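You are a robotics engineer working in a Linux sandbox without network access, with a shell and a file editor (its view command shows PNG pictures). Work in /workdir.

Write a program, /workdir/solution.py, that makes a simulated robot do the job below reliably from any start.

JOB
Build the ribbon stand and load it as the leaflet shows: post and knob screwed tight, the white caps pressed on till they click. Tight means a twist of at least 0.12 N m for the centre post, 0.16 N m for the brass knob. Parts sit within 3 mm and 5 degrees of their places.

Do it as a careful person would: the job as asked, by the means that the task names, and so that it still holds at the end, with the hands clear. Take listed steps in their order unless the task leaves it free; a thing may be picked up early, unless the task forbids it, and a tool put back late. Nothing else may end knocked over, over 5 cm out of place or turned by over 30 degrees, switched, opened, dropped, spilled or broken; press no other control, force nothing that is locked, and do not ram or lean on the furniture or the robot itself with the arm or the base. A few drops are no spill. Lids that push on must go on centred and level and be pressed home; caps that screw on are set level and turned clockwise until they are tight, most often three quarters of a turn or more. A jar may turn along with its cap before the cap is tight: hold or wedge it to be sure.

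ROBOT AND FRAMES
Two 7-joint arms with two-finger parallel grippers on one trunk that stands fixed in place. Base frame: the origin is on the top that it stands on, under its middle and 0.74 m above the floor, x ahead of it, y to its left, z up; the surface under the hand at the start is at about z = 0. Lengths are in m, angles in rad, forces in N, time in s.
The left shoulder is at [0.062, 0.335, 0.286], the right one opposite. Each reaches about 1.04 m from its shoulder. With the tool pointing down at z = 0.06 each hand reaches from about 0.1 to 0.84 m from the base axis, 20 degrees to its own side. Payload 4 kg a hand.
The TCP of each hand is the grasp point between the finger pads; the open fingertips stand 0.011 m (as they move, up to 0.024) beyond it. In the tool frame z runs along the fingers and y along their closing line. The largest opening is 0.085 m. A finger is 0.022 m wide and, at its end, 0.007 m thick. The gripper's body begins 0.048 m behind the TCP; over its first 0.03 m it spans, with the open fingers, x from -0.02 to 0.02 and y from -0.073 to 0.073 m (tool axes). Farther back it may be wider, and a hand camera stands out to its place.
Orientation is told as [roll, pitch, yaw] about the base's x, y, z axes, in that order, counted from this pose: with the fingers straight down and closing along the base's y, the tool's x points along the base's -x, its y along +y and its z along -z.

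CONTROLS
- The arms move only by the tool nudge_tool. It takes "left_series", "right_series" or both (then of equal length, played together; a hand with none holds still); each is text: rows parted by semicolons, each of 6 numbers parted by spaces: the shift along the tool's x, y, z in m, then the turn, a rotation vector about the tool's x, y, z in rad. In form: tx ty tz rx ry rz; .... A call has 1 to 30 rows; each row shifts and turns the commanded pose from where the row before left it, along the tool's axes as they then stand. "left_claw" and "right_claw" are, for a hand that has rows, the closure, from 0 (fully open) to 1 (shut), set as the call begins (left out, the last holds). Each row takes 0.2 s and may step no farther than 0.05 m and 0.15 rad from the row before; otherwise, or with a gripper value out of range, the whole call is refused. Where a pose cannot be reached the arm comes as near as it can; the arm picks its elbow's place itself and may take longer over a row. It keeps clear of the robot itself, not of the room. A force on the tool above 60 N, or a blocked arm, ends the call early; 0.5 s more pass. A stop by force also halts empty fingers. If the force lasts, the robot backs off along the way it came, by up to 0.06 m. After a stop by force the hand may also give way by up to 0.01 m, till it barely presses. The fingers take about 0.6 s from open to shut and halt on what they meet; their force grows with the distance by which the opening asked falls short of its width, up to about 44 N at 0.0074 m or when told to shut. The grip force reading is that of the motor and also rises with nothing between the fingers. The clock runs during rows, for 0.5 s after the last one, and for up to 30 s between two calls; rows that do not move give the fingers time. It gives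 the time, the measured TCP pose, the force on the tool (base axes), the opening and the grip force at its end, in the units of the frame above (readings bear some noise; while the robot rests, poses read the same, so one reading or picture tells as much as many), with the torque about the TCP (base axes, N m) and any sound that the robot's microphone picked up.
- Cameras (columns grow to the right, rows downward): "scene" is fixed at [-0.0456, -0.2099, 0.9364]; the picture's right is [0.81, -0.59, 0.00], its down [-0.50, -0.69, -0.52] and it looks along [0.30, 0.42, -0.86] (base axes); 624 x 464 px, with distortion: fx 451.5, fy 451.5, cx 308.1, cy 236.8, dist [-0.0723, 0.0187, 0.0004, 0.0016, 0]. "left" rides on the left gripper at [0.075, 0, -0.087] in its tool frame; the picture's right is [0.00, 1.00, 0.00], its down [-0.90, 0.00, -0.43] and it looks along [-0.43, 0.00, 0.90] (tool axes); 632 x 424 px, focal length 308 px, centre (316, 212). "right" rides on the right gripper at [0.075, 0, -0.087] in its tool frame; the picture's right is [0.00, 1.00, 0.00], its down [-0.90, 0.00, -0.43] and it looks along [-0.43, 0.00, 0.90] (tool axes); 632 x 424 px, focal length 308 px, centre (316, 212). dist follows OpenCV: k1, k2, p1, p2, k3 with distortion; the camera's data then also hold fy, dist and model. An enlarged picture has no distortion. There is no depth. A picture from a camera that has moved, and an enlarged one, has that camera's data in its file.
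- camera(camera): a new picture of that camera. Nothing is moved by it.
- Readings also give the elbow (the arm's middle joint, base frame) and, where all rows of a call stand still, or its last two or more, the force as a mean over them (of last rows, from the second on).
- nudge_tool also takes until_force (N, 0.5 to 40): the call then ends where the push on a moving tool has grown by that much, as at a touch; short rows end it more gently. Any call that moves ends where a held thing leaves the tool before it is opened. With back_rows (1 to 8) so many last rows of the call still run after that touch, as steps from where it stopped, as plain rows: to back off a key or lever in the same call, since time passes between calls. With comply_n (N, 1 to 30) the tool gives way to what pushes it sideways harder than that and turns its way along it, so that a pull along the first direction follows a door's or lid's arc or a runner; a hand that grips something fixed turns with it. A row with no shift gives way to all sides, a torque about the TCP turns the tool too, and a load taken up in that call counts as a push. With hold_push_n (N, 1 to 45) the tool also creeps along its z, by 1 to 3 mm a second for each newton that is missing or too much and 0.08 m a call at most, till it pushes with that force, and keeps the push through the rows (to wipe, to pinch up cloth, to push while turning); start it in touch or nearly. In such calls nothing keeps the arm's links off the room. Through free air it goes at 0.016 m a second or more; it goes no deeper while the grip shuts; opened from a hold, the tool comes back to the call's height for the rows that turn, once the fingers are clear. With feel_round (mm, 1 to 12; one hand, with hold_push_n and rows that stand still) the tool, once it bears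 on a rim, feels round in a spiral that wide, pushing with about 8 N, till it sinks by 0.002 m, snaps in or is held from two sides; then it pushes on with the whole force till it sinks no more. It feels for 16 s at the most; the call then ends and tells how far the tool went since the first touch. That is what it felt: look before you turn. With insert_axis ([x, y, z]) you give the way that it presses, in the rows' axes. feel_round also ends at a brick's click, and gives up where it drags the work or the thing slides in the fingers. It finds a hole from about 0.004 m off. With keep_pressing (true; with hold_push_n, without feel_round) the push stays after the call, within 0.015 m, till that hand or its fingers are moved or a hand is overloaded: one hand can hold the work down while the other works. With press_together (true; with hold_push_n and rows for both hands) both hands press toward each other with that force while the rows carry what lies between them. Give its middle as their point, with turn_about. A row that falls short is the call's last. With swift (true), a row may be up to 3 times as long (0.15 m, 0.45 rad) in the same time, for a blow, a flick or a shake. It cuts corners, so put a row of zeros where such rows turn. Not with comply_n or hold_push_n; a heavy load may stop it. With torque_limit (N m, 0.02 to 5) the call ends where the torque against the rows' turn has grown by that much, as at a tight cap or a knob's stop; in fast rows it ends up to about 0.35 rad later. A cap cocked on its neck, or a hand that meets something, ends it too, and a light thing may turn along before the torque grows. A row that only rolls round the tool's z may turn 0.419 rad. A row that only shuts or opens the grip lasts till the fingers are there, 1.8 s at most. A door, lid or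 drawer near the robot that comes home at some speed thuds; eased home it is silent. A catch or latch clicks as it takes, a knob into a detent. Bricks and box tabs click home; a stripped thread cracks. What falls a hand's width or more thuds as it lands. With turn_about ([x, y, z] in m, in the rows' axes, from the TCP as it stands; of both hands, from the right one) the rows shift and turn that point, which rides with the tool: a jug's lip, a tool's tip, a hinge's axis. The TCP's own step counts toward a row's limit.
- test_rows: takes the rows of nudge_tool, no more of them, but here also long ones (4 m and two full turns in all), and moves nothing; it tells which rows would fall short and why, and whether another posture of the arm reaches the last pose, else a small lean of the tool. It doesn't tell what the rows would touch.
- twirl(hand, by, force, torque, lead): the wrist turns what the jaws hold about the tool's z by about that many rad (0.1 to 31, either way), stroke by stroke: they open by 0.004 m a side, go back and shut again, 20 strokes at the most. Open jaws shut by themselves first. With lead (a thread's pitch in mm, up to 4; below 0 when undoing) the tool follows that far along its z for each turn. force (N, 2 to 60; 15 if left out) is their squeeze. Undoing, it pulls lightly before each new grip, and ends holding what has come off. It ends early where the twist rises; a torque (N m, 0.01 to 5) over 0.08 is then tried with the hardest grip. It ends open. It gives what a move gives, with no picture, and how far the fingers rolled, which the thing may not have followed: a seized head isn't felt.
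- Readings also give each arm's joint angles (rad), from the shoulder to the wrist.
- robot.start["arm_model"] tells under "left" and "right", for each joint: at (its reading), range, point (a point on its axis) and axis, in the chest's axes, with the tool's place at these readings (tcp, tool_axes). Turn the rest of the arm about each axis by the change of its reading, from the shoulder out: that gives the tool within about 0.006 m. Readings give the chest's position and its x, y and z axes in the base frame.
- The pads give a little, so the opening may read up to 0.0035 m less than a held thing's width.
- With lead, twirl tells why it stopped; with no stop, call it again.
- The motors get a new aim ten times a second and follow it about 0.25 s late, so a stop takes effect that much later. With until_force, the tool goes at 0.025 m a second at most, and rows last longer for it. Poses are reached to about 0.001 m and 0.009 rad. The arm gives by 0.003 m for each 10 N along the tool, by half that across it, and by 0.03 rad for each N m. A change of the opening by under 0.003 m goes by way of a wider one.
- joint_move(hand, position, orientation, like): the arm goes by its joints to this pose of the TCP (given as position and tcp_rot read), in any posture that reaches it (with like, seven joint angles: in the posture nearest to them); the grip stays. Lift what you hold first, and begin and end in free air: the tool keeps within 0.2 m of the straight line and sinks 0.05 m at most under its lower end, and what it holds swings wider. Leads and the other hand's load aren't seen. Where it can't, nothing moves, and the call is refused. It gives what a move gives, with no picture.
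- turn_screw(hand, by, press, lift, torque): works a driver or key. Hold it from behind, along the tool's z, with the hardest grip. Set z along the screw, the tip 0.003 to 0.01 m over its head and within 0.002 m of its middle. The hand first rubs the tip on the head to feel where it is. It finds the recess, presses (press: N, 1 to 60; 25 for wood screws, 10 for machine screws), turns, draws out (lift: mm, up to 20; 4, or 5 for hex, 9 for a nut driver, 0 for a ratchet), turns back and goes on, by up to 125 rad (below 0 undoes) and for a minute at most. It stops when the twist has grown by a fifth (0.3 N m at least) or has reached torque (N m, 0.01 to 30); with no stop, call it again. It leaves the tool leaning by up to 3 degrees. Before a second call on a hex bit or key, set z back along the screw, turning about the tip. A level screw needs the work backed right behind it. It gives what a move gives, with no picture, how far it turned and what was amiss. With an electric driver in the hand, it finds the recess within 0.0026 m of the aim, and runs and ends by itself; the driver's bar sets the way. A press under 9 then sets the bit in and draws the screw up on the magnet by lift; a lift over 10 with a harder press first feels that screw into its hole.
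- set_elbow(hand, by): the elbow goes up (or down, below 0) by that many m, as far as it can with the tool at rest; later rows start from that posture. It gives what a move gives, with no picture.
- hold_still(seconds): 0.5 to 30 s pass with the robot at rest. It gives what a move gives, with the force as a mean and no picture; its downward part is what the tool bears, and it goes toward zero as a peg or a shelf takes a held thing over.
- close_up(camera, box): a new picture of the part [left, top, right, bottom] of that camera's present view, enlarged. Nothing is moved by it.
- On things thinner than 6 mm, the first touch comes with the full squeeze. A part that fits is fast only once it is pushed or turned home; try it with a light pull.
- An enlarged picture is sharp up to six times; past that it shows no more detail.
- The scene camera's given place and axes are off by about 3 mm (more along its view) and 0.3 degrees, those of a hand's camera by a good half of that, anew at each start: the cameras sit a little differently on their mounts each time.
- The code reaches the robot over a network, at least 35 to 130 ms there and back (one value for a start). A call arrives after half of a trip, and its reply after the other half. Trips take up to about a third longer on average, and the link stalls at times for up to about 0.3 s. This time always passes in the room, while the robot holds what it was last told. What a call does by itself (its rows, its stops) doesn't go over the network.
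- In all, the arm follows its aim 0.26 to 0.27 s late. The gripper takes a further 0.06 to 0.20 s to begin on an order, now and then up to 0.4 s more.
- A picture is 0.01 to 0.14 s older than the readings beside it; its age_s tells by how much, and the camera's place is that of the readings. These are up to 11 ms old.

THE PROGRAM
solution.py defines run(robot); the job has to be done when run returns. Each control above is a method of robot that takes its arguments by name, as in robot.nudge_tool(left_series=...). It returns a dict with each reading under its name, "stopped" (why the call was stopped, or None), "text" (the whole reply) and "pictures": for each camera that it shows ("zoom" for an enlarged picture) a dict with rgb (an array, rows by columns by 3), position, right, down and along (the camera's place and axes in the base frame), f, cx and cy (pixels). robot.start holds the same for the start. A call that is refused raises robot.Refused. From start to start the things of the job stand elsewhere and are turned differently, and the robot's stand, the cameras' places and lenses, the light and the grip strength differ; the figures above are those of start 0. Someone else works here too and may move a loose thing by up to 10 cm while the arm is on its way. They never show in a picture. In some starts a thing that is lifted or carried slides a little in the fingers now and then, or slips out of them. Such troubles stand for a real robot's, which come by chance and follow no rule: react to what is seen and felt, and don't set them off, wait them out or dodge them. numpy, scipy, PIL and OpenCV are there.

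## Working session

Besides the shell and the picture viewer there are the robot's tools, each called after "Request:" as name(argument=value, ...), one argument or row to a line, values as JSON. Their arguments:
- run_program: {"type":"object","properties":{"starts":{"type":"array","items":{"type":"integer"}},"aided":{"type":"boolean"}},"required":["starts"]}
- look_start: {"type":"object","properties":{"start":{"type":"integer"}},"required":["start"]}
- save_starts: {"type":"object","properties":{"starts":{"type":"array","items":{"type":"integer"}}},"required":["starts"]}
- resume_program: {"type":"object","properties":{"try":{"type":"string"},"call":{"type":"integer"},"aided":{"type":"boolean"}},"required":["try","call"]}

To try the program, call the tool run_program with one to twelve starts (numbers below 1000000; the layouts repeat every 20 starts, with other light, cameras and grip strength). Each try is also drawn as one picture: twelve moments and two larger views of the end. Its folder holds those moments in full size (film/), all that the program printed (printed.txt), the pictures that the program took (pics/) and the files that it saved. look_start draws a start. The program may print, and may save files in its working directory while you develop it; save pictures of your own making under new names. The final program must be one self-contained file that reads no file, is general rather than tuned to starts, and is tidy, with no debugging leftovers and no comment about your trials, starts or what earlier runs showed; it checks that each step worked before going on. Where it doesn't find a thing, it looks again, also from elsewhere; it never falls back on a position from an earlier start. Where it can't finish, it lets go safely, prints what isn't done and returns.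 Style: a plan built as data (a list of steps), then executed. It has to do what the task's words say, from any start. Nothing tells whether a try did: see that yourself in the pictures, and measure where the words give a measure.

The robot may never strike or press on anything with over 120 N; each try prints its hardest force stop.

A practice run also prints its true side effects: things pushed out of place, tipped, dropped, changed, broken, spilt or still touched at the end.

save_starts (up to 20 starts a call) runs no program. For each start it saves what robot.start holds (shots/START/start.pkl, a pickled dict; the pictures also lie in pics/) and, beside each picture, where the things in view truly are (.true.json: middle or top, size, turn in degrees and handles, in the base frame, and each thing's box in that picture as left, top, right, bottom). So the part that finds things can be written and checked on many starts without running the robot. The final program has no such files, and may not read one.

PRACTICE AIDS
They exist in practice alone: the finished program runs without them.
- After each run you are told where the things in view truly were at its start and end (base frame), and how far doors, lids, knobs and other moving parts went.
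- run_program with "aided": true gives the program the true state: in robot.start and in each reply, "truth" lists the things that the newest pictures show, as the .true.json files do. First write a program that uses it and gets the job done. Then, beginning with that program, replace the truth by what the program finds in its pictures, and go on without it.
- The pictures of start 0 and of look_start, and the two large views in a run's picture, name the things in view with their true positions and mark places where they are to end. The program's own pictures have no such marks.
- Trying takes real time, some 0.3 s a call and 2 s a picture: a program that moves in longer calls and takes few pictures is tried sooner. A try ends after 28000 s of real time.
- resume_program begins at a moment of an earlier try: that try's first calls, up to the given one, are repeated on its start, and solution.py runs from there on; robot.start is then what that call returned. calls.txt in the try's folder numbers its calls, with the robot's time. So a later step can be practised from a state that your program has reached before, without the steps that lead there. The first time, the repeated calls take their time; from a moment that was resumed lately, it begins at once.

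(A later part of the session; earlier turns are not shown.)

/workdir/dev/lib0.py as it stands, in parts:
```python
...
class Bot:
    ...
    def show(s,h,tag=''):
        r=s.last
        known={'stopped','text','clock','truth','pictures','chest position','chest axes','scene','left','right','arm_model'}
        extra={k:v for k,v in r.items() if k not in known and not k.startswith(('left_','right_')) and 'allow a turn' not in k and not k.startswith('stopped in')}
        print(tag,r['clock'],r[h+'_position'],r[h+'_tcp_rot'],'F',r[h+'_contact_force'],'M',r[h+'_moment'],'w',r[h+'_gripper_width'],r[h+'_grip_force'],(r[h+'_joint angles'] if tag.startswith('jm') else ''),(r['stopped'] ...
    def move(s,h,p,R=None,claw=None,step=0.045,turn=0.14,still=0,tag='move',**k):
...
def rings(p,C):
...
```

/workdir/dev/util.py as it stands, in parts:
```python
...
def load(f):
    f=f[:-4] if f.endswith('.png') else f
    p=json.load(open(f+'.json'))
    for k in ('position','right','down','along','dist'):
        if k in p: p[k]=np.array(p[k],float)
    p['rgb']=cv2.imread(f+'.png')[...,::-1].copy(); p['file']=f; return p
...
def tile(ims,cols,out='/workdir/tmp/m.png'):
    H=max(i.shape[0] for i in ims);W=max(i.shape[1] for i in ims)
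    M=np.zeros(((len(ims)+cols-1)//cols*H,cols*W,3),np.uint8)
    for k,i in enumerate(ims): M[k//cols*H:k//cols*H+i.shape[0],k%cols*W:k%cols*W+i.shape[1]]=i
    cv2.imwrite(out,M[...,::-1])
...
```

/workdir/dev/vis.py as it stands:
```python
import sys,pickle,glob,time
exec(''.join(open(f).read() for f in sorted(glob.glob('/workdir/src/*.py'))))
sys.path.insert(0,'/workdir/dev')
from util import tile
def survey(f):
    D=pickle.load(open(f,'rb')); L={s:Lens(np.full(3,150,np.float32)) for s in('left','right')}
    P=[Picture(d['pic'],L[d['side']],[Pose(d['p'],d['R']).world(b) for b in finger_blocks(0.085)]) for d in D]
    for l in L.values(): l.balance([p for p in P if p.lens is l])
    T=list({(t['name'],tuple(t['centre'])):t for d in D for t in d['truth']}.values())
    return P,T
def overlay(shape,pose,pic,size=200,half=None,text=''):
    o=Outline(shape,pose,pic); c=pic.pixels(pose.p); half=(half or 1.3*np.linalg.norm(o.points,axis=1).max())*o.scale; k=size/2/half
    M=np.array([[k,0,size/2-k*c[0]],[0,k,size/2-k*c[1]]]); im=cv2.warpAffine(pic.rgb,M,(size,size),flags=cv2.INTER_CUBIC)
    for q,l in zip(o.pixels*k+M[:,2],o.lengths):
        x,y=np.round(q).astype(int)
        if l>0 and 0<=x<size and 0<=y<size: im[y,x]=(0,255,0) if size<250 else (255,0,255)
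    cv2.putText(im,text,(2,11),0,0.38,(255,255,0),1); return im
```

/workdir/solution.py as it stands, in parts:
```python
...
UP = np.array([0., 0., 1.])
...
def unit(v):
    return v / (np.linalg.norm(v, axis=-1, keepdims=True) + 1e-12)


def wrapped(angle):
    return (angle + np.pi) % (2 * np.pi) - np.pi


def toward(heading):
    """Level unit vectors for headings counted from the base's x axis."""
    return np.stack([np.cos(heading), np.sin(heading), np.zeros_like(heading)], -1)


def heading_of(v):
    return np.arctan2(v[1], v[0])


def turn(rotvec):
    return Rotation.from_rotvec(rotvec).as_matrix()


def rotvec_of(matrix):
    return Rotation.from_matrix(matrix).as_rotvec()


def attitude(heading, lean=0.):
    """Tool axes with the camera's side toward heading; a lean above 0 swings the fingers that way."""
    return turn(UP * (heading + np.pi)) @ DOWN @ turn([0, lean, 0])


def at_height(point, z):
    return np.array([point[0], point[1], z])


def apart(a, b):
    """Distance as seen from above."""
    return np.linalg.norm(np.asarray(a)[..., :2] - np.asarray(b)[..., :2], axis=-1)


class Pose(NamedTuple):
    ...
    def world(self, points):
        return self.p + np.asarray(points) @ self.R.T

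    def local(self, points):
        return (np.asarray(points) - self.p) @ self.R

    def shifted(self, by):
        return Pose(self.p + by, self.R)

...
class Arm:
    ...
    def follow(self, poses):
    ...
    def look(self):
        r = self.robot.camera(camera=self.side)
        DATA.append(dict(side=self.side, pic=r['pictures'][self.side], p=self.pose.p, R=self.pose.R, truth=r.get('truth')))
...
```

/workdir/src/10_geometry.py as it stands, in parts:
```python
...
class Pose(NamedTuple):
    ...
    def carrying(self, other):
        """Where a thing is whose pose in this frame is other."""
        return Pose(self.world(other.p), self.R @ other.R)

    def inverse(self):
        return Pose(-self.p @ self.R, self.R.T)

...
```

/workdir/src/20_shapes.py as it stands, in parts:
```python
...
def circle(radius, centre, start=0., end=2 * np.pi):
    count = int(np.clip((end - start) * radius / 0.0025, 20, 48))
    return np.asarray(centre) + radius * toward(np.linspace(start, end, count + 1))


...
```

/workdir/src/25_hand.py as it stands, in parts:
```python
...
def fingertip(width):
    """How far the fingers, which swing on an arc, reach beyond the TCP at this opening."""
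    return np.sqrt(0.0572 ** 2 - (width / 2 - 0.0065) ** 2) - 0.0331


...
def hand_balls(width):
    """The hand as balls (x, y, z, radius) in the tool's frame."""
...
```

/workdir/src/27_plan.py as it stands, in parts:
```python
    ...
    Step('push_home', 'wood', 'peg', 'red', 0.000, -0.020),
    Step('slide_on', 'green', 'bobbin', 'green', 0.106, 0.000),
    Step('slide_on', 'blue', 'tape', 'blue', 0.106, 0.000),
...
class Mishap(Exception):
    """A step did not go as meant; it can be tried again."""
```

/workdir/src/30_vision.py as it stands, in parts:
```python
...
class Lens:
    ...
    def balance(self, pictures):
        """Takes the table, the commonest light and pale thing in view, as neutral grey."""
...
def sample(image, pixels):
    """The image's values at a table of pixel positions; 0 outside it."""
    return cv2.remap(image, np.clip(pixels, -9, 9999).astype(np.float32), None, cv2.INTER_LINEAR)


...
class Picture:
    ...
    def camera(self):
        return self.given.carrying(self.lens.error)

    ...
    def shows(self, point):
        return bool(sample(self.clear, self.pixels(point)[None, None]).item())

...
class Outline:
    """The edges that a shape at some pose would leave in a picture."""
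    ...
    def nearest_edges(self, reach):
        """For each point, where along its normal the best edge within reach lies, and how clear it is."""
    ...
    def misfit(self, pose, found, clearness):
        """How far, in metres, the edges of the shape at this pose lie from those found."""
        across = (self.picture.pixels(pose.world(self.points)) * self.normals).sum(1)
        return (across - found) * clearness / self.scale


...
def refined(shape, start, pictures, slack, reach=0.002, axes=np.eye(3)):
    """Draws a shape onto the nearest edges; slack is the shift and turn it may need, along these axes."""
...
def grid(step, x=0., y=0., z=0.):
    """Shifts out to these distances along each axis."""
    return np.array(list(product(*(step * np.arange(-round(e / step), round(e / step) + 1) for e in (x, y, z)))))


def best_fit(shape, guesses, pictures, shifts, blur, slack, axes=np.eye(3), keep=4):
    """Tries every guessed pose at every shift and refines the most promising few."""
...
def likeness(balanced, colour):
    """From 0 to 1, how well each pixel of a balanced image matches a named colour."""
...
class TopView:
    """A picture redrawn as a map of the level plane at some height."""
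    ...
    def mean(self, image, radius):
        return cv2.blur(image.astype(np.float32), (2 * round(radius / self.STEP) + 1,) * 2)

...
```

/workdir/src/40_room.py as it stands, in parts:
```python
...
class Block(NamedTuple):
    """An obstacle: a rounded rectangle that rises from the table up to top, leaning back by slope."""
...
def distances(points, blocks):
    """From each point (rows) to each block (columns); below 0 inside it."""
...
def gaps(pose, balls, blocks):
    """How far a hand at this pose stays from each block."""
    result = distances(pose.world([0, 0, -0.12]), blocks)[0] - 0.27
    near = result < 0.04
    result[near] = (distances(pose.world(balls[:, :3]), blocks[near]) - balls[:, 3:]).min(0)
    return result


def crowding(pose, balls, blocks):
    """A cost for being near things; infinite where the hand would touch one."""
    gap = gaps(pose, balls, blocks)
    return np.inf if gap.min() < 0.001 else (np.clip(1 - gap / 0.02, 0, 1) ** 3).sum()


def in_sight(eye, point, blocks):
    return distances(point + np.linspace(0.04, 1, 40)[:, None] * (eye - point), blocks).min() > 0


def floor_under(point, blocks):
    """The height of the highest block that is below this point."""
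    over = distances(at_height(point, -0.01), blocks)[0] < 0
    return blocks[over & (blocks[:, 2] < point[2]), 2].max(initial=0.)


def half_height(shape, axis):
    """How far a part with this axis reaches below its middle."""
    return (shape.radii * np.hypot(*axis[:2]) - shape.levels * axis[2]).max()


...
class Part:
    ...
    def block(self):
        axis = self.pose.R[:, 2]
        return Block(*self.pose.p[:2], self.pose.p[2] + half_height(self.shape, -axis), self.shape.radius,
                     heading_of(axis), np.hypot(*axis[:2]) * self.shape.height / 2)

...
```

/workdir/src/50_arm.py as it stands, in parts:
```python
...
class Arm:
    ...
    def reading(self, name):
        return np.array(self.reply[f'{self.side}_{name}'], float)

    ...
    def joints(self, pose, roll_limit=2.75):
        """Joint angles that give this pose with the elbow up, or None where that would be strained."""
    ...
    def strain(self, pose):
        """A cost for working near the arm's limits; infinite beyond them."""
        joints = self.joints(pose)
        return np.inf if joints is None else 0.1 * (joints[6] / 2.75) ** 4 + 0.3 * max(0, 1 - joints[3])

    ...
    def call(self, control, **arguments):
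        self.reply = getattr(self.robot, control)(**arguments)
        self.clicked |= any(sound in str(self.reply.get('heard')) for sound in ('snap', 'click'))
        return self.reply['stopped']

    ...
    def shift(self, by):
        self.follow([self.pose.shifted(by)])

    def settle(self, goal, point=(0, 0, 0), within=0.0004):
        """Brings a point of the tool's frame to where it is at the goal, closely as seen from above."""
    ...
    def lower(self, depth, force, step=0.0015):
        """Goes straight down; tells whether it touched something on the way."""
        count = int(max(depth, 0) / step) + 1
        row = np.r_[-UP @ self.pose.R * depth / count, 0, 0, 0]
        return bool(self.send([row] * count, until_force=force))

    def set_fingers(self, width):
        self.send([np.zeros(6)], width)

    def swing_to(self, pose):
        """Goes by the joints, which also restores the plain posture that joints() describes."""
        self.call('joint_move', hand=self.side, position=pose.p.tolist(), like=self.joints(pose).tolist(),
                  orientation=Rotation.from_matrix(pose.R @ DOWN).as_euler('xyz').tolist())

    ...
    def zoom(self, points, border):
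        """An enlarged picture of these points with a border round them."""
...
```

```bash
cd /workdir && cat > src/45_scene.py <<'E'
# ---------------------------------------------------------------- finding things

FLAT_SLACK = np.array([0.004, 0.004, 0.002, 0., 0., 0.05])      # shift and turn that a fit may need
FREE_SLACK = np.array([0.003, 0.003, 0.003, 0.2, 0.2, 0.2])
SEEN = 0.3                  # a thing counts as seen from this share of its edges on


def nearest(pictures, point, count):
    return sorted((p for p in pictures if p.shows(point)), key=lambda p: apart(p.camera.p, point))[:count]


def turned(point, headings):
    return [Pose(point, turn(UP * heading)) for heading in headings]


class Scene:
    """What has been seen on the table so far."""

    def __init__(self, shoulders):
        self.parts = [Part(f'{step.colour} {step.kind}', KINDS[step.kind], step.colour) for step in PLAN]
        self.base = self.mat = None
        self.fixed = [Block(0, 0, 0., 9.),                                  # the table
                      Block(0.82, 0, 2., 0., 0., 0.1, 2.),                  # the wall behind it
                      Block(0.005, 0, 0.11, 0.06), Block(-0.02, 0, 2., 0.05),       # the robot's mast
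                      *(Block(x, y, top, radius) for x, y, _ in shoulders for top, radius in [(2., 0.058)])]

    def blocks(self, without=None):
        return np.array(self.fixed + [p.block() for p in self.parts if p.pose is not None and p is not without])

    def sightings(self, views, colour, radius):
        """Places of such patches that no known thing accounts for, the clearest first."""
        blobs = [(*blob, view.eye) for view in views for blob in view.blobs(colour, radius)]
        known = [part.block() for part in self.parts if part.pose is not None]
        places = []
        for _, place, eye in sorted(blobs, key=lambda blob: -blob[0]):
            if (all(apart(place, other) > 0.012 + radius for other in places)
                    and not (known and distances(at_height(place, 0), known).min() < 0.006)
                    and in_sight(eye, place + 0.04 * (eye - place), self.fixed)):
                places.append(place)
        return places

    def fixture(self, name, fits):
        fit = max(fits, key=lambda f: f.support, default=None)
        if fit is None or fit.share < SEEN:
            raise Mishap(f'the {name} was not seen')
        return fit.pose, heading_of(fit.pose.R[:, 0])

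    def find_fixtures(self, pictures, views):
        """The base, its mat, the leaflet, and the rack with the post and the pegs."""
        base, heading = self.fixture('base', [
            best_fit(RINGS, turned(at_height(place, BASE_TOP), np.arange(-1.1, 1.1, 0.1)),
                     nearest(pictures, place, 2), grid(0.003, 0.024, 0.024), 0.002, FLAT_SLACK)
            for place in self.sightings(views, 'brown', BASE_RADIUS)[:4]])
        base = max(turned(at_height(base.p, BASE_TOP), heading + np.array(list(RING_HEADINGS.values()))),
                   key=lambda pose: self.ring_match(pose, nearest(pictures, pose.p, 1)[0]))
        around = sorted(pictures, key=lambda p: apart(p.camera.p, base.p))
        mat, mat_heading = self.fixture('mat', [
            best_fit(MAT, turned(at_height(base.p, MAT_TOP), np.arange(-0.3, 0.31, 0.025)), around[:7],
                     grid(0.008, 0.05, 0.08), 0.004, FLAT_SLACK)])
        leaflet, leaflet_heading = self.fixture('leaflet', [
            best_fit(LEAFLET, turned(at_height(base.p + [0.23, 0, 0], 0), np.arange(-0.42, 0.43, 0.035)), around[:4],
                     grid(0.008, 0.1, 0.18), 0.004, FLAT_SLACK, keep=6)])
        rack, rack_heading = self.fixture('rack', [
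            best_fit(RACK, turned(at_height(place, RACK_TOP), np.arange(0, 6.28, 0.1)), nearest(pictures, place, 2),
                     grid(0.006, 0.07, 0.07), 0.003, FLAT_SLACK, keep=6)
            for place in self.sightings(views, 'wood', 0.03)[:4]])
        self.base, self.mat = base, mat
        self.fixed += [Block(*base.p[:2], BASE_TOP, BASE_RADIUS),
                       Block(*mat.p[:2], MAT_TOP, 0.002, mat_heading, *MAT_HALF),
                       Block(*leaflet.world([0.1, 0, 0])[:2], 0.275, 0.003, leaflet_heading, 0.1, LEAFLET_HALF + 0.003,
                             LEAFLET_SLOPE[0] / LEAFLET_SLOPE[2]),
                       Block(*rack.world([0, -0.0275, 0])[:2], RACK_TOP, 0.002, rack_heading, 0.025, 0.1025)]
        racked = [part for part in self.parts if part.shape in (POST, PEG)]
        for part, along in zip(racked, (-0.105, -0.05, 0., 0.05)):
            part.pose = Pose(at_height(rack.world([0, along, 0]), 0.013 + part.shape.height / 2), np.eye(3))

    @staticmethod
    def ring_match(base, picture):
        total = 0
        for ring in RING_HEADINGS:
            pixels = picture.pixels(base.world(circle(0.03, SEATS[ring])))
            total += likeness(sample(picture.rgb, pixels[None]) / picture.lens.grey, ring).mean()
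        return total

    def resting_poses(self, part, place):
        """The ways in which the part could lie at this place."""
        floor = floor_under(at_height(place, BASE_TOP + 0.001), np.array(self.fixed))
        if part.shape is PLATE:
            return [pose for z in {0.027, floor + 0.004} for pose in turned(at_height(place, z), np.arange(0, 2.1, 0.07))]
        tilts = [(0., 1), (0.25, 4), (np.pi / 2, 16 if part.shape.height < 0.05 else 90)]
        tilts += [] if part.kind.reversible else [(np.pi, 1), (np.pi - 0.3, 4), (0.5, 4)]
        tilts += [(0.95, 12)] if part.shape is KNOB else []
        turns = [turn(toward(heading) * tilt) for tilt, count in tilts for heading in np.arange(count) * 2 * np.pi / count]
        return [Pose(at_height(place, floor + half_height(part.shape, R[:, 2])), R) for R in turns]

    def find_parts(self, pictures, views):
        """Rough places for the parts that have none, the largest first."""
        for part in sorted(self.parts, key=lambda p: -p.shape.radius):
            if part.pose is not None:
                continue
            places = self.sightings(views, part.colour, min(part.shape.radius, 0.03))
            if part.shape is CAP:
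                part.pose = self.resting_poses(part, places[0])[0] if places else None
                continue
            fits = [best_fit(part.shape, [pose for pose in self.resting_poses(part, place) if abs(pose.R[2, 2]) > 0.9],
                             nearest(pictures, place, 2), grid(0.003, 0.015, 0.015, 0.003), 0.0015, FREE_SLACK, keep=2)
                    for place in places[:3]]
            fit = max(fits, key=lambda f: f.support, default=None)
            part.pose = fit.pose if fit and fit.share > 0.2 else None

    def find_clutter(self, views):
        """Large coloured patches that are no part of the job, such as cloths."""
        known, cells = self.blocks()[1:], set()
        for view in views:
            hue, saturation, _ = cv2.split(cv2.cvtColor(view.colours, cv2.COLOR_RGB2HSV))
            covered = view.mean(view.valid & (saturation > 0.2) & (hue > 190), 0.012) > 0.9
            places = view.places[covered & (np.abs(view.places[..., 1] - view.eye[1]) < 0.16)][::9]
            cells |= {tuple(cell) for cell in (places[distances(places, known).min(1) > 0.02, :2] / 0.03).round()}
        self.fixed += [Block(0.03 * i, 0.03 * j, 0.05, 0.022) for i, j in cells]


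E
cat > src/55_grasp.py <<'E'
# ---------------------------------------------------------------- choosing grasps

SPINS = np.arange(24) * np.pi / 12
LEANS = (0., 0.2, -0.2, 0.35, -0.35, 0.52, -0.52, 0.65, -0.65, 0.785, -0.785)
FINGER_ROOM = 0.011         # by how much the fingers open wider than a part


class Grasp(NamedTuple):
    cost: float
    arm: Arm
    pose: Pose              # of the hand
    held: Pose              # of the part, in the tool's frame
    put_down: float = None  # the tilt at which the part must be put down for a better grasp


def slant_of(held):
    """The hand's lean once the part that it holds is upright."""
    return np.arctan2(held.R[0, 2], -held.R[2, 2])


def opening_for(part):
    return round(part.kind.width + FINGER_ROOM, 3)


def hand_on(part, lying, R, floor, put_down):
    """The pose of a hand with axes R on the part, the part's pose in it, and the length that the pads hold."""
    shape, axis = part.shape, lying.R[:, 2]
    grip = lying.world([0.027 * (shape is PLATE), 0, part.kind.grip - shape.height / 2])
    squaring = turn(np.cross(R[:, 1], axis) * (axis @ R[:, 1]))
    squared = Pose(grip + squaring @ (lying.p - grip), squaring @ lying.R)
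    floors = [(UP, floor + 0.002)]
    if put_down is not None:
        up = R @ attitude(0., slant_of(Pose(grip, R.T @ squared.R)) + put_down)[2]
        floors.append((up, squared.p @ up - half_height(shape, up @ squared.R) + 0.001))
    tip = grip + 0.007 * R[:, 2]
    for up, level in floors:
        tip = tip + up * max(0, level + 0.011 * abs(R[:, 0] @ up) - tip @ up)
    stout = shape.levels[shape.radii > 0.85 * shape.radius] - squared.local(grip)[2]
    x, _, z = Pose(tip, R).local(grip + np.arange(stout.min(), stout.max(), 0.0005)[:, None] * squared.R[:, 2]).T
    pose = Pose(tip - fingertip(part.kind.width) * R[:, 2], R)
    return pose, pose.inverse().carrying(squared), 0.0005 * ((np.abs(x) < 0.011) & (z < 0)).sum()


def grasps(arm, part, blocks, put_down=None):
    """The ways to take the part so that it can be mounted, or else be put down at that tilt."""
    axis, found = part.pose.R[:, 2], []
    if part.shape is PLATE:
        arms = [Pose(part.pose.p, part.pose.R @ turn(UP * a)) for a in RING_HEADINGS.values()]
        ways = [(lying, heading_of(lying.R[:, 0]) + flip) for lying in arms for flip in (0, np.pi)]
    else:
        ways = [(part.pose, heading_of(axis) + spin) for spin in SPINS]
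    for lying, heading in ways:
        tilt = np.arctan2(-axis @ toward(heading), axis[2])
        askew = abs(axis @ toward(heading + np.pi / 2))
        for lean in (tilt, *LEANS[abs(tilt) < 0.05:]):
            lean = lean * (abs(lean) > 0.05)
            after = abs(wrapped(lean - tilt + (put_down or 0)))
            if askew > 0.5 or abs(lean) > 0.8 or after > (part.kind.slant if put_down is None else 0.85):
                continue
            for floor in (0, MAT_TOP, floor_under(part.pose.p, blocks)):
                pose, held, hold = hand_on(part, lying, attitude(heading, lean), floor, put_down)
                cost = arm.strain(pose) + arm.strain(pose.shifted(0.05 * UP)) if hold > 0.0035 else np.inf
                if cost < np.inf:
                    cost += crowding(pose, hand_balls(opening_for(part)), blocks)
                if cost < np.inf:
                    cost += (0.5 * (abs(lean) + after) + 5 * max(0, askew - 0.04) + 60 * max(0, 0.012 - hold)
                             + 0.04 * abs(wrapped(heading - arm.pose.heading)))
                    found.append(Grasp(cost, arm, pose, held, put_down))
                    break
    return sorted(found, key=lambda grasp: grasp.cost)


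def best_placing(arm, part, held, targets, rise, blocks, heading):
    """(cost, hand's pose) for the easiest of the part's target poses, each given with a cost of its own."""
    best = np.inf, None
    for cost, target in targets:
        pose = target.carrying(held.inverse())
        cost += 0.04 * abs(wrapped(pose.heading - heading))
        if cost < best[0]:
            cost += arm.strain(pose) + arm.strain(pose.shifted(rise * UP))
        if cost < best[0]:
            cost += crowding(pose, hand_balls(opening_for(part)), blocks)
        if cost < best[0]:
            best = cost, pose
    return best


E
cat > src/60_job.py <<'E'
# ---------------------------------------------------------------- doing the job

ATTEMPTS = 6


class Job:
    def __init__(self, robot):
        self.arms = self.left, self.right = Arm(robot, 'left'), Arm(robot, 'right')
        self.scene = Scene([arm.shoulder for arm in self.arms])
        self.arm = None         # the arm at work; the other one is at rest

    # -- getting about

    def blocks(self, arm, without=None):
        other = self.right if arm is self.left else self.left
        middle, span = (other.rest.p + other.shoulder) / 2, (other.rest.p - other.shoulder) / 2
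        return np.r_[self.scene.blocks(without), [Block(*middle[:2], 2., 0.11, heading_of(span), np.hypot(*span[:2]))]]

    def use(self, arm):
        if self.arm not in (arm, None):
            self.travel(self.arm.rest)
        self.arm = arm

    def travel(self, goal, width=None, without=None):
        arm = self.arm
        balls = arm.balls() if width in (None, arm.width) else np.r_[arm.balls(), hand_balls(width)]
        route = arm.route(goal, self.blocks(arm, without or arm.part), balls)
        if route is None:
            raise Mishap('there is no free way for the hand')
        arm.follow(route, width)

    def viewpoint(self, arm, point, depth, earlier=(), heading=None, part=None):
        """(cost, pose) for an open hand that sees the point from that depth, and from a new side."""
        heading = arm.pose.heading if heading is None else heading
        blocks, options = self.blocks(arm), []
        for spin, lean, x, y, back in product(wrapped(SPINS[::2]), (0, 0.4, -0.4), (0.01, 0.06), (0.07, -0.07),
                                              (0, 0.05, 0.1, 0.15)):
            R = attitude(heading + spin, lean)
            pose = Pose(point - R @ [x, y, depth + back], R)
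            way = unit(pose.world(CAMERA.p) - point)
            alike = sum(max(0, way @ unit(picture.camera.p - point) - 0.8) for picture in earlier)
            options.append((0.2 * abs(spin) + 0.5 * abs(lean) + 4 * back + 6 * alike + 3 * max(0, 0.8 - way[2])
                            + 0.3 * np.linalg.norm(pose.p - arm.pose.p), pose))
        for cost, pose in sorted(options, key=lambda option: option[0]):
            if (pose.p[2] <= HIGHEST and arm.joints(pose, 2.6) is not None
                    and gaps(pose, hand_balls(OPEN), blocks).min() > 0.02
                    and in_sight(pose.world(CAMERA.p), point + 0.005 * UP, self.sight_blocks(arm, point))):
                return cost, pose
        return np.inf, None

    def sight_blocks(self, arm, point):
        """What could hide a thing at this point, grown so that all of a small thing stays in view."""
        blocks = self.blocks(arm)
        away = distances(at_height(point, 0), blocks)[0]
        blocks[:, 3] += np.clip(away - 0.015, 0, 0.012)
        return blocks[away > 0.002]

    def go_and_see(self, point, depth, earlier=(), heading=None):
        _, pose = self.viewpoint(self.arm, point, depth, earlier, heading)
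        if pose is None:
            raise Mishap('the place cannot be seen')
        self.travel(pose, OPEN)

    # -- finding things

    def sweep(self, middle, x, z):
        """Pictures of the whole table from above; both arms end at rest."""
        pictures = []
        for arm in (self.right, self.left):
            for count in range(4):
                y = middle + 0.14 * (arm.sign * count - (arm is self.right))
                pose = Pose(np.array([x, y, z]), attitude(np.pi / 2))
                if arm.joints(pose, 3.) is not None:
                    arm.follow([pose]) if abs(wrapped(arm.pose.heading - np.pi / 2)) < 0.1 else arm.swing_to(pose)
                    pictures.append(arm.look())
            arm.follow([arm.rest])
        return pictures

    def survey(self):
        middle = (self.left.pose.p[1] + self.right.pose.p[1]) / 2
        pictures = []
        for x, offset in ((0.32, 0.), (0.38, -0.07), (0.26, 0.05)):
            pictures += self.sweep(middle + offset, x, HIGHEST)
            for arm in self.arms:
                arm.lens.balance([picture for picture in pictures if picture.lens is arm.lens])
            try:
                self.scene.find_fixtures(pictures, [TopView(picture) for picture in pictures])
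                break
            except Mishap as mishap:
                print(f'Looking again, as {mishap}.')
        else:
            raise Mishap('the workplace was not recognised')
        for arm in (self.right, self.left):
            self.use(arm)
            self.calibrate()
        views = [TopView(picture) for picture in pictures]
        self.scene.find_parts(pictures, views)
        self.scene.find_clutter(views)

    def calibrate(self):
        """Learns how the camera sits on the hand, and just where the base is, from all round its rings."""
        arm, rough, pictures = self.arm, self.scene.base, []
        outward = heading_of(rough.p - arm.shoulder)
        for spin, depth in ((-2.2, 0.09), (-0.8, 0.2), (0.6, 0.09), (2., 0.17)):
            self.go_and_see(rough.p, depth, pictures, outward - arm.sign * spin)
            pictures.append(arm.look())

        def base_for(x):
            arm.lens.error = Pose(0.002 * x[:3], turn(0.004 * x[3:6]))
            return Pose(rough.p + [*0.005 * x[6:8], 0], turn(UP * 0.02 * x[8]) @ rough.R)

        x = np.zeros(9)
        start = [best_fit(RINGS, [rough], [p], grid(0.001, 0.007, 0.007, 0.004), 0.0007, FLAT_SLACK).pose
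                 for p in pictures]
        for reach in (0.001, 0.001, 0.0007):
            outlines = [Outline(RINGS, pose, picture) for pose, picture in zip(start, pictures)]
            edges = [outline.nearest_edges(reach) for outline in outlines]
            x = least_squares(lambda x: np.concatenate([0.3 * x] + [o.misfit(base_for(x), *e) / 0.0003
                                                                    for o, e in zip(outlines, edges)]),
                              x, loss='soft_l1').x
            start = [base_for(x)] * len(pictures)
        self.scene.base = base_for(x)

    def inspect(self, part, guesses, spread):
        """The best fit near these guesses in close pictures from two sides."""
        point, pictures = guesses[0].p, []
        depth = 0.07 + max(part.shape.height / 2, part.shape.radius)
        if self.viewpoint(self.arm, point, depth)[0] > 0.7:
            self.use(min(self.arms, key=lambda arm: self.viewpoint(arm, point, depth)[0] + 0.4 * (arm is not self.arm)))
        ends = np.concatenate([guess.world(np.outer([-0.5, 0.5], UP * part.shape.height)) for guess in guesses])
        for _ in range(2):
            self.go_and_see(point, depth, pictures)
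            pictures.append(self.arm.zoom(ends, part.shape.radius + spread + 0.005))
        rough = best_fit(part.shape, guesses, pictures, grid(0.0025, spread, spread, 0.005), 0.0012, FREE_SLACK, keep=6)
        return refined(part.shape, rough.pose, pictures, FREE_SLACK, 0.001)

    def measure(self, part, guesses):
        """Looks closely for the part near these guesses; tells whether it is there."""
        fit = self.inspect(part, guesses, 0.0125)
        part.pose = fit.pose if fit.share > SEEN else None
        if part.pose is not None and part.kind.reversible and fit.pose.R[2, 2] < 0:
            part.pose = Pose(fit.pose.p, fit.pose.R @ turn([np.pi, 0, 0]))
        return part.pose is not None

    def locate(self, part, last_seen):
        """Finds the part: where it is thought to be, then round there, then all over the table."""
        if part.pose is not None:
            last_seen = part.pose.p
            standing = part.shape.height > 0.05 and part.pose.R[2, 2] > 0.9
            if self.measure(part, [part.pose] + ([] if standing else self.scene.resting_poses(part, last_seen))):
                return
        areas = [np.array([x, self.scene.base.p[1] + y, 0.02]) for x in (0.17, 0.43) for y in np.arange(-0.55, 0.4, 0.18)]
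        tried = []
        for area in [at_height(last_seen, 0.02)] + sorted(areas, key=lambda a: apart(a, last_seen)):
            self.use(min(self.arms, key=lambda arm: self.viewpoint(arm, area, 0.2)[0] + (arm is not self.arm)))
            if self.viewpoint(self.arm, area, 0.2)[1] is None:
                continue
            self.go_and_see(area, 0.2)
            for place in self.scene.sightings([TopView(self.arm.look())], part.colour, min(part.shape.radius, 0.03))[:2]:
                if all(apart(place, other) > 0.01 for other in tried):
                    tried.append(place)
                    if self.measure(part, self.scene.resting_poses(part, place)):
                        return
        raise Mishap(f'the {part.name} was not found')

    # -- fetching

    def seat(self, step, part):
        """The part's pose when mounted."""
        return self.scene.base.carrying(Pose(SEATS[step.seat] + UP * (step.foot + part.shape.height / 2), np.eye(3)))

    def mounting(self, arm, step, part, held, heading):
        """(cost, pose) of the hand that has the part on its seat, or as near as the peg lets it."""
        seat = self.seat(step, part)
        spins = heading_of(seat.R[:, 0]) + (SPINS[::8] if part.shape is PLATE else SPINS)
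        targets = [(0., pose) for pose in turned(seat.p, spins)]
        if step.how == 'slide_on':
            lift = step.entry - step.foot - part.shape.height / 2 - held.p[2] - 0.044
            targets += [(1.5, pose) for pose in turned(seat.p + UP * lift, spins) if lift > 0]
        return best_placing(arm, part, held, targets, step.entry - step.foot + 0.015, self.blocks(arm, part), heading)

    def putting_down(self, arm, part, held, tilt, heading):
        """(cost, pose) of the hand that rests the part, at that tilt, on a free spot of the mat."""
        blocks = self.blocks(arm, part)
        spots = self.scene.mat.world(grid(0.04, 0.08, 0.32)) * [1, 1, 0] + UP * MAT_TOP
        room = distances(spots, blocks[blocks[:, 2] > 0.015]).min(1)
        costs = 0.1 / room.clip(0.001, 0.15) + np.abs(apart(spots, arm.shoulder) - 0.42)
        R = attitude(0., slant_of(held) + tilt) @ held.R
        lift = UP * half_height(part.shape, R[:, 2])
        targets = [(costs[i], Pose(spots[i] + lift + 0.001 * UP, turn(UP * spin) @ R))
                   for i in costs.argsort()[:8] if room[i] > part.shape.radius + 0.01 for spin in SPINS[::2]]
        return best_placing(arm, part, held, targets, 0.04, blocks, heading)

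    def choose_grasp(self, step, part):
        """The easiest grasp that mounts the part, or else one that brings it nearer to upright."""
        upside_down = part.pose.R[2, 2] < -0.5
        for tilts in ([None], [0.], [np.pi / 2, -np.pi / 2], [np.pi] * int(upside_down)):
            best = Grasp(np.inf, None, None, None)
            for arm, tilt in product(sorted(self.arms, key=lambda arm: arm is not self.arm), tilts):
                change, slants = 0.5 * (arm is not self.arm), set()
                for grasp in grasps(arm, part, self.blocks(arm, part), tilt) if change < best.cost else []:
                    slant = round(slant_of(grasp.held), 1), part.shape is PLATE and grasp.held.p[0] > 0
                    if grasp.cost + change < best.cost and slant not in slants:
                        slants.add(slant)
                        cost, _ = (self.mounting(arm, step, part, grasp.held, grasp.pose.heading) if tilt is None else
                                   self.putting_down(arm, part, grasp.held, tilt, grasp.pose.heading))
                        best = min(best, grasp._replace(cost=grasp.cost + change + cost), key=lambda g: g.cost)
            if best.cost < np.inf:
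                return best
        raise Mishap(f'the hands cannot get at the {part.name}')

    def picture_of(self, part, pose, border):
        ends = pose.world(np.outer([-0.5, 0.5], UP * part.shape.height))
        return self.arm.zoom(ends, part.shape.radius + border)

    def pick_up(self, part, grasp):
        self.use(grasp.arm)
        arm = self.arm
        tip = grasp.pose.world([0, 0, fingertip(part.kind.width)])
        over = part.block().top + 0.018 - tip[2]
        self.travel(grasp.pose.shifted(UP * over), opening_for(part))
        arm.settle(grasp.pose.shifted(UP * (over - 0.004)), within=0.0007)
        still = refined(part.shape, part.pose, [self.picture_of(part, part.pose, 0.01)], FLAT_SLACK * [1, 1, 0.2, 0, 0, 1])
        if still.share < 0.8 * SEEN or apart(still.pose.p, part.pose.p) > 0.002:
            raise Mishap(f'the {part.name} is no longer where it was seen')
        if arm.lower(arm.pose.p[2] - grasp.pose.p[2] - 0.003, 5., 0.004):
            raise Mishap(f'a finger met something beside the {part.name}')
        arm.settle(grasp.pose, within=0.0007)
        arm.set_fingers(0.)
        if abs(arm.width - part.kind.width) > 0.0045:
            raise Mishap(f'the fingers did not close squarely on the {part.name}')
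        arm.part, arm.held = part, grasp.held.shifted((grasp.pose.p - arm.pose.p) @ arm.pose.R * [1, 0, 1])
        blocks = self.blocks(arm, part)
        beneath = (distances(at_height(part.pose.p, 0), blocks)[0] < 0.001) & (blocks[:, 2] < 0.15)
        arm.shift(UP * (blocks[beneath, 2].max() + 0.015 - self.foot()[2]))

    def foot(self):
        """Where the lowest point of the held part is, under the middle of its foot."""
        part, pose = self.arm.part, self.arm.pose.carrying(self.arm.held)
        return at_height(pose.world(-UP * part.shape.height / 2), pose.p[2] - half_height(part.shape, pose.R[:, 2]))

    def check_grip(self):
        """Measures how the part sits in the fingers."""
        arm, part = self.arm, self.arm.part
        if arm.width < part.kind.width - 0.006:
            raise Mishap(f'the {part.name} slipped out of the fingers')
        expected = arm.pose.carrying(arm.held)
        picture = self.picture_of(part, expected, 0.01)
        slack = np.array([0.002, 0.0003, 0.0006, 0.02, 0.05, 0.02])
        fit = best_fit(part.shape, [expected], [picture], grid(0.0005, 0.002) @ arm.pose.R.T, 0.0006, slack, arm.pose.R)
        arm.held = arm.pose.inverse().carrying(fit.pose)

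    def let_go(self):
        arm, part = self.arm, self.arm.part
        part.pose = arm.pose.carrying(arm.held)
        arm.set_fingers(opening_for(part))
        arm.part = arm.held = None
        arm.shift(UP * (part.block().top + 0.015 - arm.pose.world([0, 0, fingertip(arm.width)])[2]))

    def put_down(self, tilt):
        arm = self.arm
        _, pose = self.putting_down(arm, arm.part, arm.held, tilt, arm.pose.heading)
        if pose is None:
            raise Mishap('there is no free spot on the mat')
        self.travel(pose.shifted(0.02 * UP))
        arm.lower(0.026, 2.5, 0.0012)
        arm.shift(0.0005 * UP)
        self.let_go()

    def fetch(self, step, part, last_seen):
        """Ends with the part in a hand, held so that it can be mounted."""
        for _ in range(ATTEMPTS):
            self.locate(part, last_seen)
            grasp = self.choose_grasp(step, part)
            self.pick_up(part, grasp)
            if grasp.put_down is None:
                return
            self.put_down(grasp.put_down)
        raise Mishap(f'the {part.name} could not be stood upright')

    # -- mounting

    def engage(self, step, short_by, force):
        """Lowers the held part onto its seat until its foot is at most short_by from its end."""
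        arm, part = self.arm, self.arm.part
        entry, end = BASE_TOP + step.entry, BASE_TOP + step.foot

        def lined_up(gap):
            _, seated = self.mounting(arm, step, part, arm.held, arm.pose.heading)
            if seated is None:
                raise Mishap(f'the {part.name} sits too crooked in the fingers')
            foot = arm.held.world(-UP * part.shape.height / 2)
            return seated.shifted(UP * (entry + gap - seated.world(foot)[2])), foot, seated.world(foot)[2]

        self.travel(lined_up(0.02)[0])
        for offset in [np.zeros(3), *(0.0012 * toward(SPINS[::6])), *(0.002 * toward(SPINS[2::4]))]:
            self.check_grip()
            above, foot, lowest = lined_up(0.004)
            if abs(wrapped(above.heading - arm.pose.heading)) > 0.3:
                self.travel(above.shifted(0.016 * UP))
            arm.settle(above.shifted(offset), foot)
            for _ in range(5):
                before = self.foot()[2]
                if entry - 0.012 < before and lowest < entry - 0.03:
                    touched = arm.lower(before - entry + 0.014, force)
                elif before > lowest + 0.016 and before <= entry - 0.012:
                    touched = arm.lower(before - lowest - 0.008, 2 * force, 0.004)
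                else:
                    arm.lower(before - lowest + 0.003 * (lowest < end + 0.001), force, 0.0012)
                    touched = True
                if self.foot()[2] < lowest + short_by and touched:
                    return
                if touched and (self.foot()[2] > entry - 0.003 or self.foot()[2] > before - 0.0005):
                    break
                if touched:
                    arm.shift(0.00015 * arm.reading('contact_force'))
            arm.shift(UP * (entry + 0.006 - self.foot()[2]))
        raise Mishap(f'the {part.name} does not go onto its seat')

    def push_home(self, step):
        self.engage(step, 0.002, 3.)
        self.let_go()

    def slide_on(self, step):
        self.engage(step, 0.003, 3.)
        self.let_go()

    def click_on(self, step):
        arm = self.arm
        arm.clicked = False
        self.engage(step, 0.005, 3.)
        if not arm.clicked or self.foot()[2] > BASE_TOP + step.foot + 0.0005:
            arm.lower(0.006, 7., 0.001)
        self.let_go()

    def screw_on(self, step):
        arm, part = self.arm, self.arm.part
        self.engage(step, 0.008, 3.)
        part.pose = arm.pose.carrying(arm.held)
        arm.set_fingers(opening_for(part))
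        arm.part = arm.held = None
        arm.settle(Pose(at_height(self.scene.base.p, arm.pose.p[2]), attitude(arm.pose.heading)))
        for _ in range(5):
            stopped = arm.call('twirl', hand=arm.side, by=31., force=20., torque=step.torque, lead=THREAD_PITCH)
            if stopped:
                break
        arm.shift(UP * (part.block().top + 0.015 + fingertip(arm.width) - arm.pose.p[2]))
        if 'rose to the torque' not in str(stopped):
            raise Mishap(f'the {part.name} did not come tight ({stopped})')

    def confirm(self, step, part):
        seat = self.seat(step, part)
        part.pose = seat
        fit = self.inspect(part, [seat], 0.005)
        part.pose, part.mounted = fit.pose, True

    def recover(self):
        """Frees the hand after a mishap."""
        arm = self.arm
        if arm.part is not None and arm.width > arm.part.kind.width - 0.006:
            self.put_down(0.)
            return
        if arm.part is not None:
            arm.part.pose = None
        arm.part = arm.held = None
        arm.set_fingers(min(OPEN, arm.width + FINGER_ROOM))
        arm.shift(UP * min(0.06, HIGHEST - arm.pose.p[2]))

    def carry_out(self, step):
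        part = next(p for p in self.scene.parts if p.name == f'{step.colour} {step.kind}' and not p.mounted)
        for _ in range(ATTEMPTS):
            try:
                self.fetch(step, part, self.arm.pose.p)
                getattr(self, step.how)(step)
                self.confirm(step, part)
                return
            except Mishap as mishap:
                print(f'Trying the {part.name} again, as {mishap}.')
                self.recover()
        raise Mishap(f'the {part.name} could not be mounted')


def run(robot):
    job = Job(robot)
    job.survey()
    for step in PLAN:
        job.carry_out(step)
    job.travel(job.arm.rest)
E
cat > dev/wrap.py <<'E'

# ======================= DEV WRAPPER (not part of the solution) =======================
import time as _t, pickle as _pk, os as _os, traceback as _tb, sys as _sys
cv2.setNumThreads(1)
np.set_printoptions(precision=4,suppress=True,linewidth=200)
_LOG=open('log.txt','w'); _S={'clock':0,'n':0,'k':0,'depth':0,'job':None,'t0':_t.time()}
def _log(*a): _LOG.write('%4d %6.1f '%(_S['n'],_S['clock'])+' '.join(str(x) for x in a)+'\n'); _LOG.flush()
_print=print
def print(*a): _log('PRINT',*a); _print(*[str(x)[:170] for x in a])
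def _ps(p):
    if p is None: return 'None'
    return '%s ax%s'%(p.p.round(4),p.R[:,2].round(3))
def _hp(p): return 'None' if p is None else '%s h%.2f l%.2f'%(p.p.round(4),wrapped(p.heading),p.lean)
def _pic(p): return dict(rgb=cv2.imencode('.png',p.rgb)[1],f=p.f,centre=p.centre,given=tuple(p.given),error=tuple(p.lens.error),grey=p.lens.grey,clear=cv2.imencode('.png',p.clear)[1])
def _shape(s): return [k for k,v in globals().items() if v is s][0]
def _wrapfit(name):
    f=globals()[name]
    def g(shape,start,pictures,*a,**k):
        _S['depth']+=1
        try: r=f(shape,start,pictures,*a,**k)
        finally: _S['depth']-=1
        fr=_sys._getframe(1); who=fr.f_code.co_name
        if _S['depth']==0 and not who.startswith('find_'):
            who+='<'+fr.f_back.f_code.co_name
            g0=start[0] if isinstance(start,list) else start; _S['k']+=1
            _log('  fit',_S['k'],who,_shape(shape),_ps(r.pose),'share %.2f sup %.3f'%(r.share,r.support),'d',((r.pose.p-g0.p)*1000).round(1))
            _os.makedirs('fits',exist_ok=True); arm=_S['job'].arm
            _FITS.append(dict(k=_S['k'],who=who,shape=_shape(shape),guess=tuple(g0),pose=tuple(r.pose),share=r.share,pics=[_pic(p) for p in pictures],tool=tuple(arm.pose),width=arm.width,step=_S.get('step')))
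        return r
    globals()[name]=g
_FITS=[]
for _n in ('best_fit','refined'): _wrapfit(_n)
def _wrap(cls,name,after=None,before=None):
    f=getattr(cls,name)
    def g(self,*a,**k):
        if before: _log(before(self,*a,**k))
        r=f(self,*a,**k)
        if after: _log(after(self,r,*a,**k))
        return r
    setattr(cls,name,g)
def _state(a): return '%s %s w%.4f F%s M%s q%s'%(a.side,_hp(a.pose),a.reading('gripper_width'),a.reading('contact_force'),a.reading('moment'),a.reading('joint angles').round(2))
def _step(s,step): _S['step']=tuple(step); _save(s); return '=== %s  cpu %.0f real %.0f'%(tuple(step),_t.process_time(),_t.time()-_S['t0'])
_STATES={}
def _save(j):
    _STATES[_S['n']]=dict(step=_S.get('step'),base=tuple(j.scene.base),mat=tuple(j.scene.mat),fixed=[tuple(b) for b in j.scene.fixed],parts=[(None if p.pose is None else tuple(p.pose),p.mounted) for p in j.scene.parts],lens=[(a.lens.grey,tuple(a.lens.error)) for a in j.arms],arm=j.arm.side)
_wrap(Job,'carry_out',before=_step)
_wrap(Job,'survey',lambda s,r:'\n'.join('   %s %s'%(p.name,_ps(p.pose)) for p in s.scene.parts)+'\n   blocks %d'%len(s.scene.fixed))
_wrap(Job,'calibrate',lambda s,r:'calib %s %s %s base %s yaw %.4f'%(s.arm.side,s.arm.lens.error.p*1000,rotvec_of(s.arm.lens.error.R)*1000,s.scene.base.p,heading_of(s.scene.base.R[:,0])))
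_wrap(Job,'choose_grasp',lambda s,r,*a:' grasp %s cost %.2f %s held %s slant %.2f put %s'%(r.arm.side,r.cost,_hp(r.pose),r.held.p,slant_of(r.held),r.put_down))
_wrap(Job,'check_grip',lambda s,r,*a:' held now %s'%_ps(s.arm.held),lambda s,*a:' held was %s w %.4f'%(_ps(s.arm.held),s.arm.reading('gripper_width')))
_wrap(Job,'travel',lambda s,r,g,*a,**k:'    travel %s err %s'%(_state(s.arm),((s.arm.pose.p-g.p)*1000).round(1)))
_wrap(Arm,'settle',lambda s,r,g,point=(0,0,0),**k:'    settle err %s rot %s'%(((s.pose.world(point)-g.world(point))*1000).round(1),(rotvec_of(s.pose.R@g.R.T)*1000).round()))
_wrap(Arm,'lower',lambda s,r,*a,**k:'   lower %s -> %s %s F%s foot %s'%(np.round(a,4),r,s.pose.p,s.reading('contact_force'),None if s.part is None else _S['job'].foot()))
_wrap(Arm,'set_fingers',lambda s,r,w:'    fingers %.3f -> %.4f %s N F%s %s'%(w,s.reading('gripper_width'),s.reading('grip_force'),s.reading('contact_force'),s.pose.p))
_init=Job.__init__
def _jinit(s,r): _init(s,r); _S['job']=s
Job.__init__=_jinit
class _Robot:
    def __init__(s,r): s._r=r; s.start=r.start; s.Refused=r.Refused
    def __getattr__(s,name):
        def f(**k):
            _S['n']+=1
            r=getattr(s._r,name)(**k)
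            if 'clock' in r: _S['clock']=r['clock']
            if r.get('heard'): _log('HEARD',r['heard'])
            if r.get('stopped') and not ('until_force' in k and 'force on the tool changed' in r['stopped']): _log('STOPPED',name,r['stopped'])
            if name=='twirl': _log('TWIRL',k,r.get('fingers rolled'),r.get('strokes'),r[k['hand']+'_position'],r[k['hand']+'_tcp_rot'])
            if r.get('truth'): _S['truth']=r['truth']
            return r
        return f
def _restore(j):
    st=_pk.load(open(_RESUME[0]+'/states.pkl','rb'))[_RESUME[1]]; _S['n']=_RESUME[1]
    j.scene.base,j.scene.mat=Pose(*st['base']),Pose(*st['mat']); j.scene.fixed=[Block(*b) for b in st['fixed']]
    for p,(pose,m) in zip(j.scene.parts,st['parts']): p.pose,p.mounted=(None if pose is None else Pose(*pose)),m
    for a,(g,e) in zip(j.arms,st['lens']): a.lens.grey,a.lens.error=g,Pose(*e)
    j.arm=getattr(j,st['arm']); del PLAN[:sum(p.mounted for p in j.scene.parts)]
_run=run
_RESUME=None
def run(robot):
    if _RESUME: Job.survey=_restore
    try: _run(_Robot(robot))
    except BaseException: _log(_tb.format_exc()); _print(_tb.format_exc()[-500:])
    finally:
        _log('END cpu %.0f real %.0f'%(_t.process_time(),_t.time()-_S['t0']))
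        _pk.dump(_FITS,open('fits.pkl','wb')); _pk.dump(_STATES,open('states.pkl','wb'))
E
sed -i "s/_os.makedirs('fits',exist_ok=True); //" dev/wrap.py
cat > dev/build.sh <<'E'
#!/bin/bash
# build.sh [final] [extra python line]
cd /workdir
if [ "$1" = final ]; then cat src/*.py > solution.py; else cat src/*.py dev/wrap.py > solution.py; [ -n "$1" ] && echo "$1" >> solution.py; fi
python -c "compile(open('/workdir/solution.py').read(),'s','exec')" && wc -l solution.py
E
chmod +x dev/build.sh
cat > tmp/a.py <<'E'
exec(open('dev/vis.py').read())
ims=[]
ff=Scene.fixture
def fx(s,name,fits): print(name,[round(float(f.share),2) for f in fits],end=' '); return ff(s,name,fits)
Scene.fixture=fx
for f in sorted(glob.glob('runs/015_*/survey.pkl')):
    P,T=survey(f); t0=time.time()
    V=[TopView(p) for p in P]; S=Scene([np.array([.06,.33,.286]),np.array([.06,-.33,.286])])
    S.find_fixtures(P,V); t1=time.time(); S.find_parts(P,V); t2=time.time(); S.find_clutter(V)
    print('\n',f[14:17],round(t1-t0,1),round(t2-t1,1),len(S.fixed),(S.mat.p-S.base.p).round(3),' '.join('%s:%s'%(p.name.split()[1][:3],'-' if p.pose is None else '%.0f'%min(np.linalg.norm(t['centre']-p.pose.p)*1000 for t in T)) for p in S.parts))
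    pickle.dump(dict(base=tuple(S.base),mat=tuple(S.mat),fixed=[tuple(b) for b in S.fixed],parts=[None if p.pose is None else tuple(p.pose) for p in S.parts]),open('tmp/scene%s.pkl'%f[14:17],'wb'))
    mid=S.base.p[1]; Y,X=np.meshgrid(np.arange(mid+0.5,mid-0.68,-.002),np.arange(0.72,-0.04,-.002)); G=np.stack([X,Y,X*0+0.015],-1)
    best=np.full(X.shape,9.); out=np.zeros(X.shape+(3,),np.uint8)
    for p in P: c=np.abs(Y-p.camera.p[1]+0.04); m=c<best; out[m]=sample(p.rgb,p.pixels(G))[m]; best[m]=c[m]
    d=np.abs(distances(G.reshape(-1,3)*[1,1,0.2],S.blocks()[1:])).min(1).reshape(X.shape); out[d<0.001]=(255,255,0); ims.append(out)
tile(ims[:6],3)
E
python tmp/a.py
```

```text
base [0.68, 0.11, 0.11, 0.07] mat [0.7] leaflet [0.65] rack [0.59, 0.47, 0.34, 0.25] 
 100 10.2 12.4 30 [ 0.016 -0.    -0.024] pos:1 peg:1 peg:1 peg:1 bob:3 tap:6 spo:12 bob:5 tap:4 spo:6 bob:3 tap:5 spo:5 pla:14 kno:173 cap:1 cap:3 cap:2
base [0.64, 0.11, 0.1, 0.09] mat [0.72] leaflet [0.58] rack [0.58, 0.34, 0.32, 0.24] 
 101 11.1 13.4 27 [ 0.016  0.002 -0.026] pos:1 peg:1 peg:1 peg:1 bob:2 tap:2 spo:10 bob:3 tap:2 spo:3 bob:1 tap:1 spo:9 pla:12 kno:95 cap:1 cap:3 cap:5
base [0.12, 0.79, 0.1, 0.07] mat [0.6] leaflet [0.64] rack [0.65, 0.49, 0.33, 0.26] 
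 103 9.8 14.2 30 [ 0.016 -0.001 -0.025] pos:2 peg:2 peg:2 peg:2 bob:2 tap:3 spo:3 bob:2 tap:10 spo:8 bob:1 tap:5 spo:2 pla:13 kno:65 cap:127 cap:2 cap:4
base [0.7, 0.11, 0.08, 0.05] mat [0.56] leaflet [0.53] rack [0.67, 0.62, 0.28, 0.36] 
 108 11.0 7.8 13 [ 0.018  0.001 -0.026] pos:1 peg:1 peg:1 peg:1 bob:2 tap:5 spo:4 bob:2 tap:1 spo:5 bob:3 tap:6 spo:3 pla:13 kno:107 cap:5 cap:2 cap:92
base [0.71, 0.11, 0.08, 0.05] mat [0.6] leaflet [0.52] rack [0.69, 0.3, 0.69, 0.35] 
 109 5.2 6.9 38 [ 0.015 -0.    -0.027] pos:2 peg:2 peg:2 peg:2 bob:2 tap:1 spo:3 bob:1 tap:1 spo:3 bob:1 tap:3 spo:2 pla:15 kno:156 cap:5 cap:191 cap:6
base [0.12, 0.7, 0.1, 0.06] mat [0.49] leaflet [0.54] rack [0.72, 0.32, 0.72, 0.31] 
 110 5.1 7.0 10 [ 0.019  0.002 -0.023] pos:2 peg:2 peg:2 peg:2 bob:4 tap:4 spo:3 bob:3 tap:5 spo:6 bob:4 tap:4 spo:4 pla:12 kno:83 cap:5 cap:17 cap:24
base [0.13, 0.63, 0.12, 0.06] mat [0.61] leaflet [0.56] rack [0.44, 0.65, 0.65, 0.35] 
 112 4.3 7.6 32 [ 0.017  0.002 -0.024] pos:2 peg:2 peg:2 peg:2 bob:2 tap:6 spo:6 bob:1 tap:5 spo:4 bob:1 tap:4 spo:4 pla:14 kno:161 cap:2 cap:6 cap:4
base [0.64, 0.1, 0.11, 0.08] mat [0.61] leaflet [0.6] rack [0.37, 0.71, 0.31, 0.39] 
 116 4.0 5.8 26 [ 0.016  0.001 -0.027] pos:1 peg:1 peg:1 peg:1 bob:2 tap:4 spo:2 bob:2 tap:4 spo:2 bob:4 tap:5 spo:5 pla:13 kno:150 cap:7 cap:3 cap:6
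base [0.59, 0.11, 0.11, 0.09] mat [0.61] leaflet [0.5] rack [0.41, 0.57, 0.32, 0.23] 
 118 4.0 5.6 29 [ 0.016 -0.005 -0.025] pos:1 peg:1 peg:1 peg:1 bob:4 tap:3 spo:6 bob:4 tap:3 spo:8 bob:4 tap:6 spo:3 pla:14 kno:116 cap:4 cap:123 cap:5
base [0.72, 0.06, 0.12, 0.11] mat [0.64] leaflet [0.57] rack [0.67, 0.62, 0.4, 0.37] 
 119 5.1 7.4 40 [ 0.015  0.    -0.027] pos:4 peg:3 peg:3 peg:3 bob:4 tap:5 spo:5 bob:5 tap:2 spo:6 bob:4 tap:5 spo:3 pla:14 kno:81 cap:6 cap:6 cap:8
```

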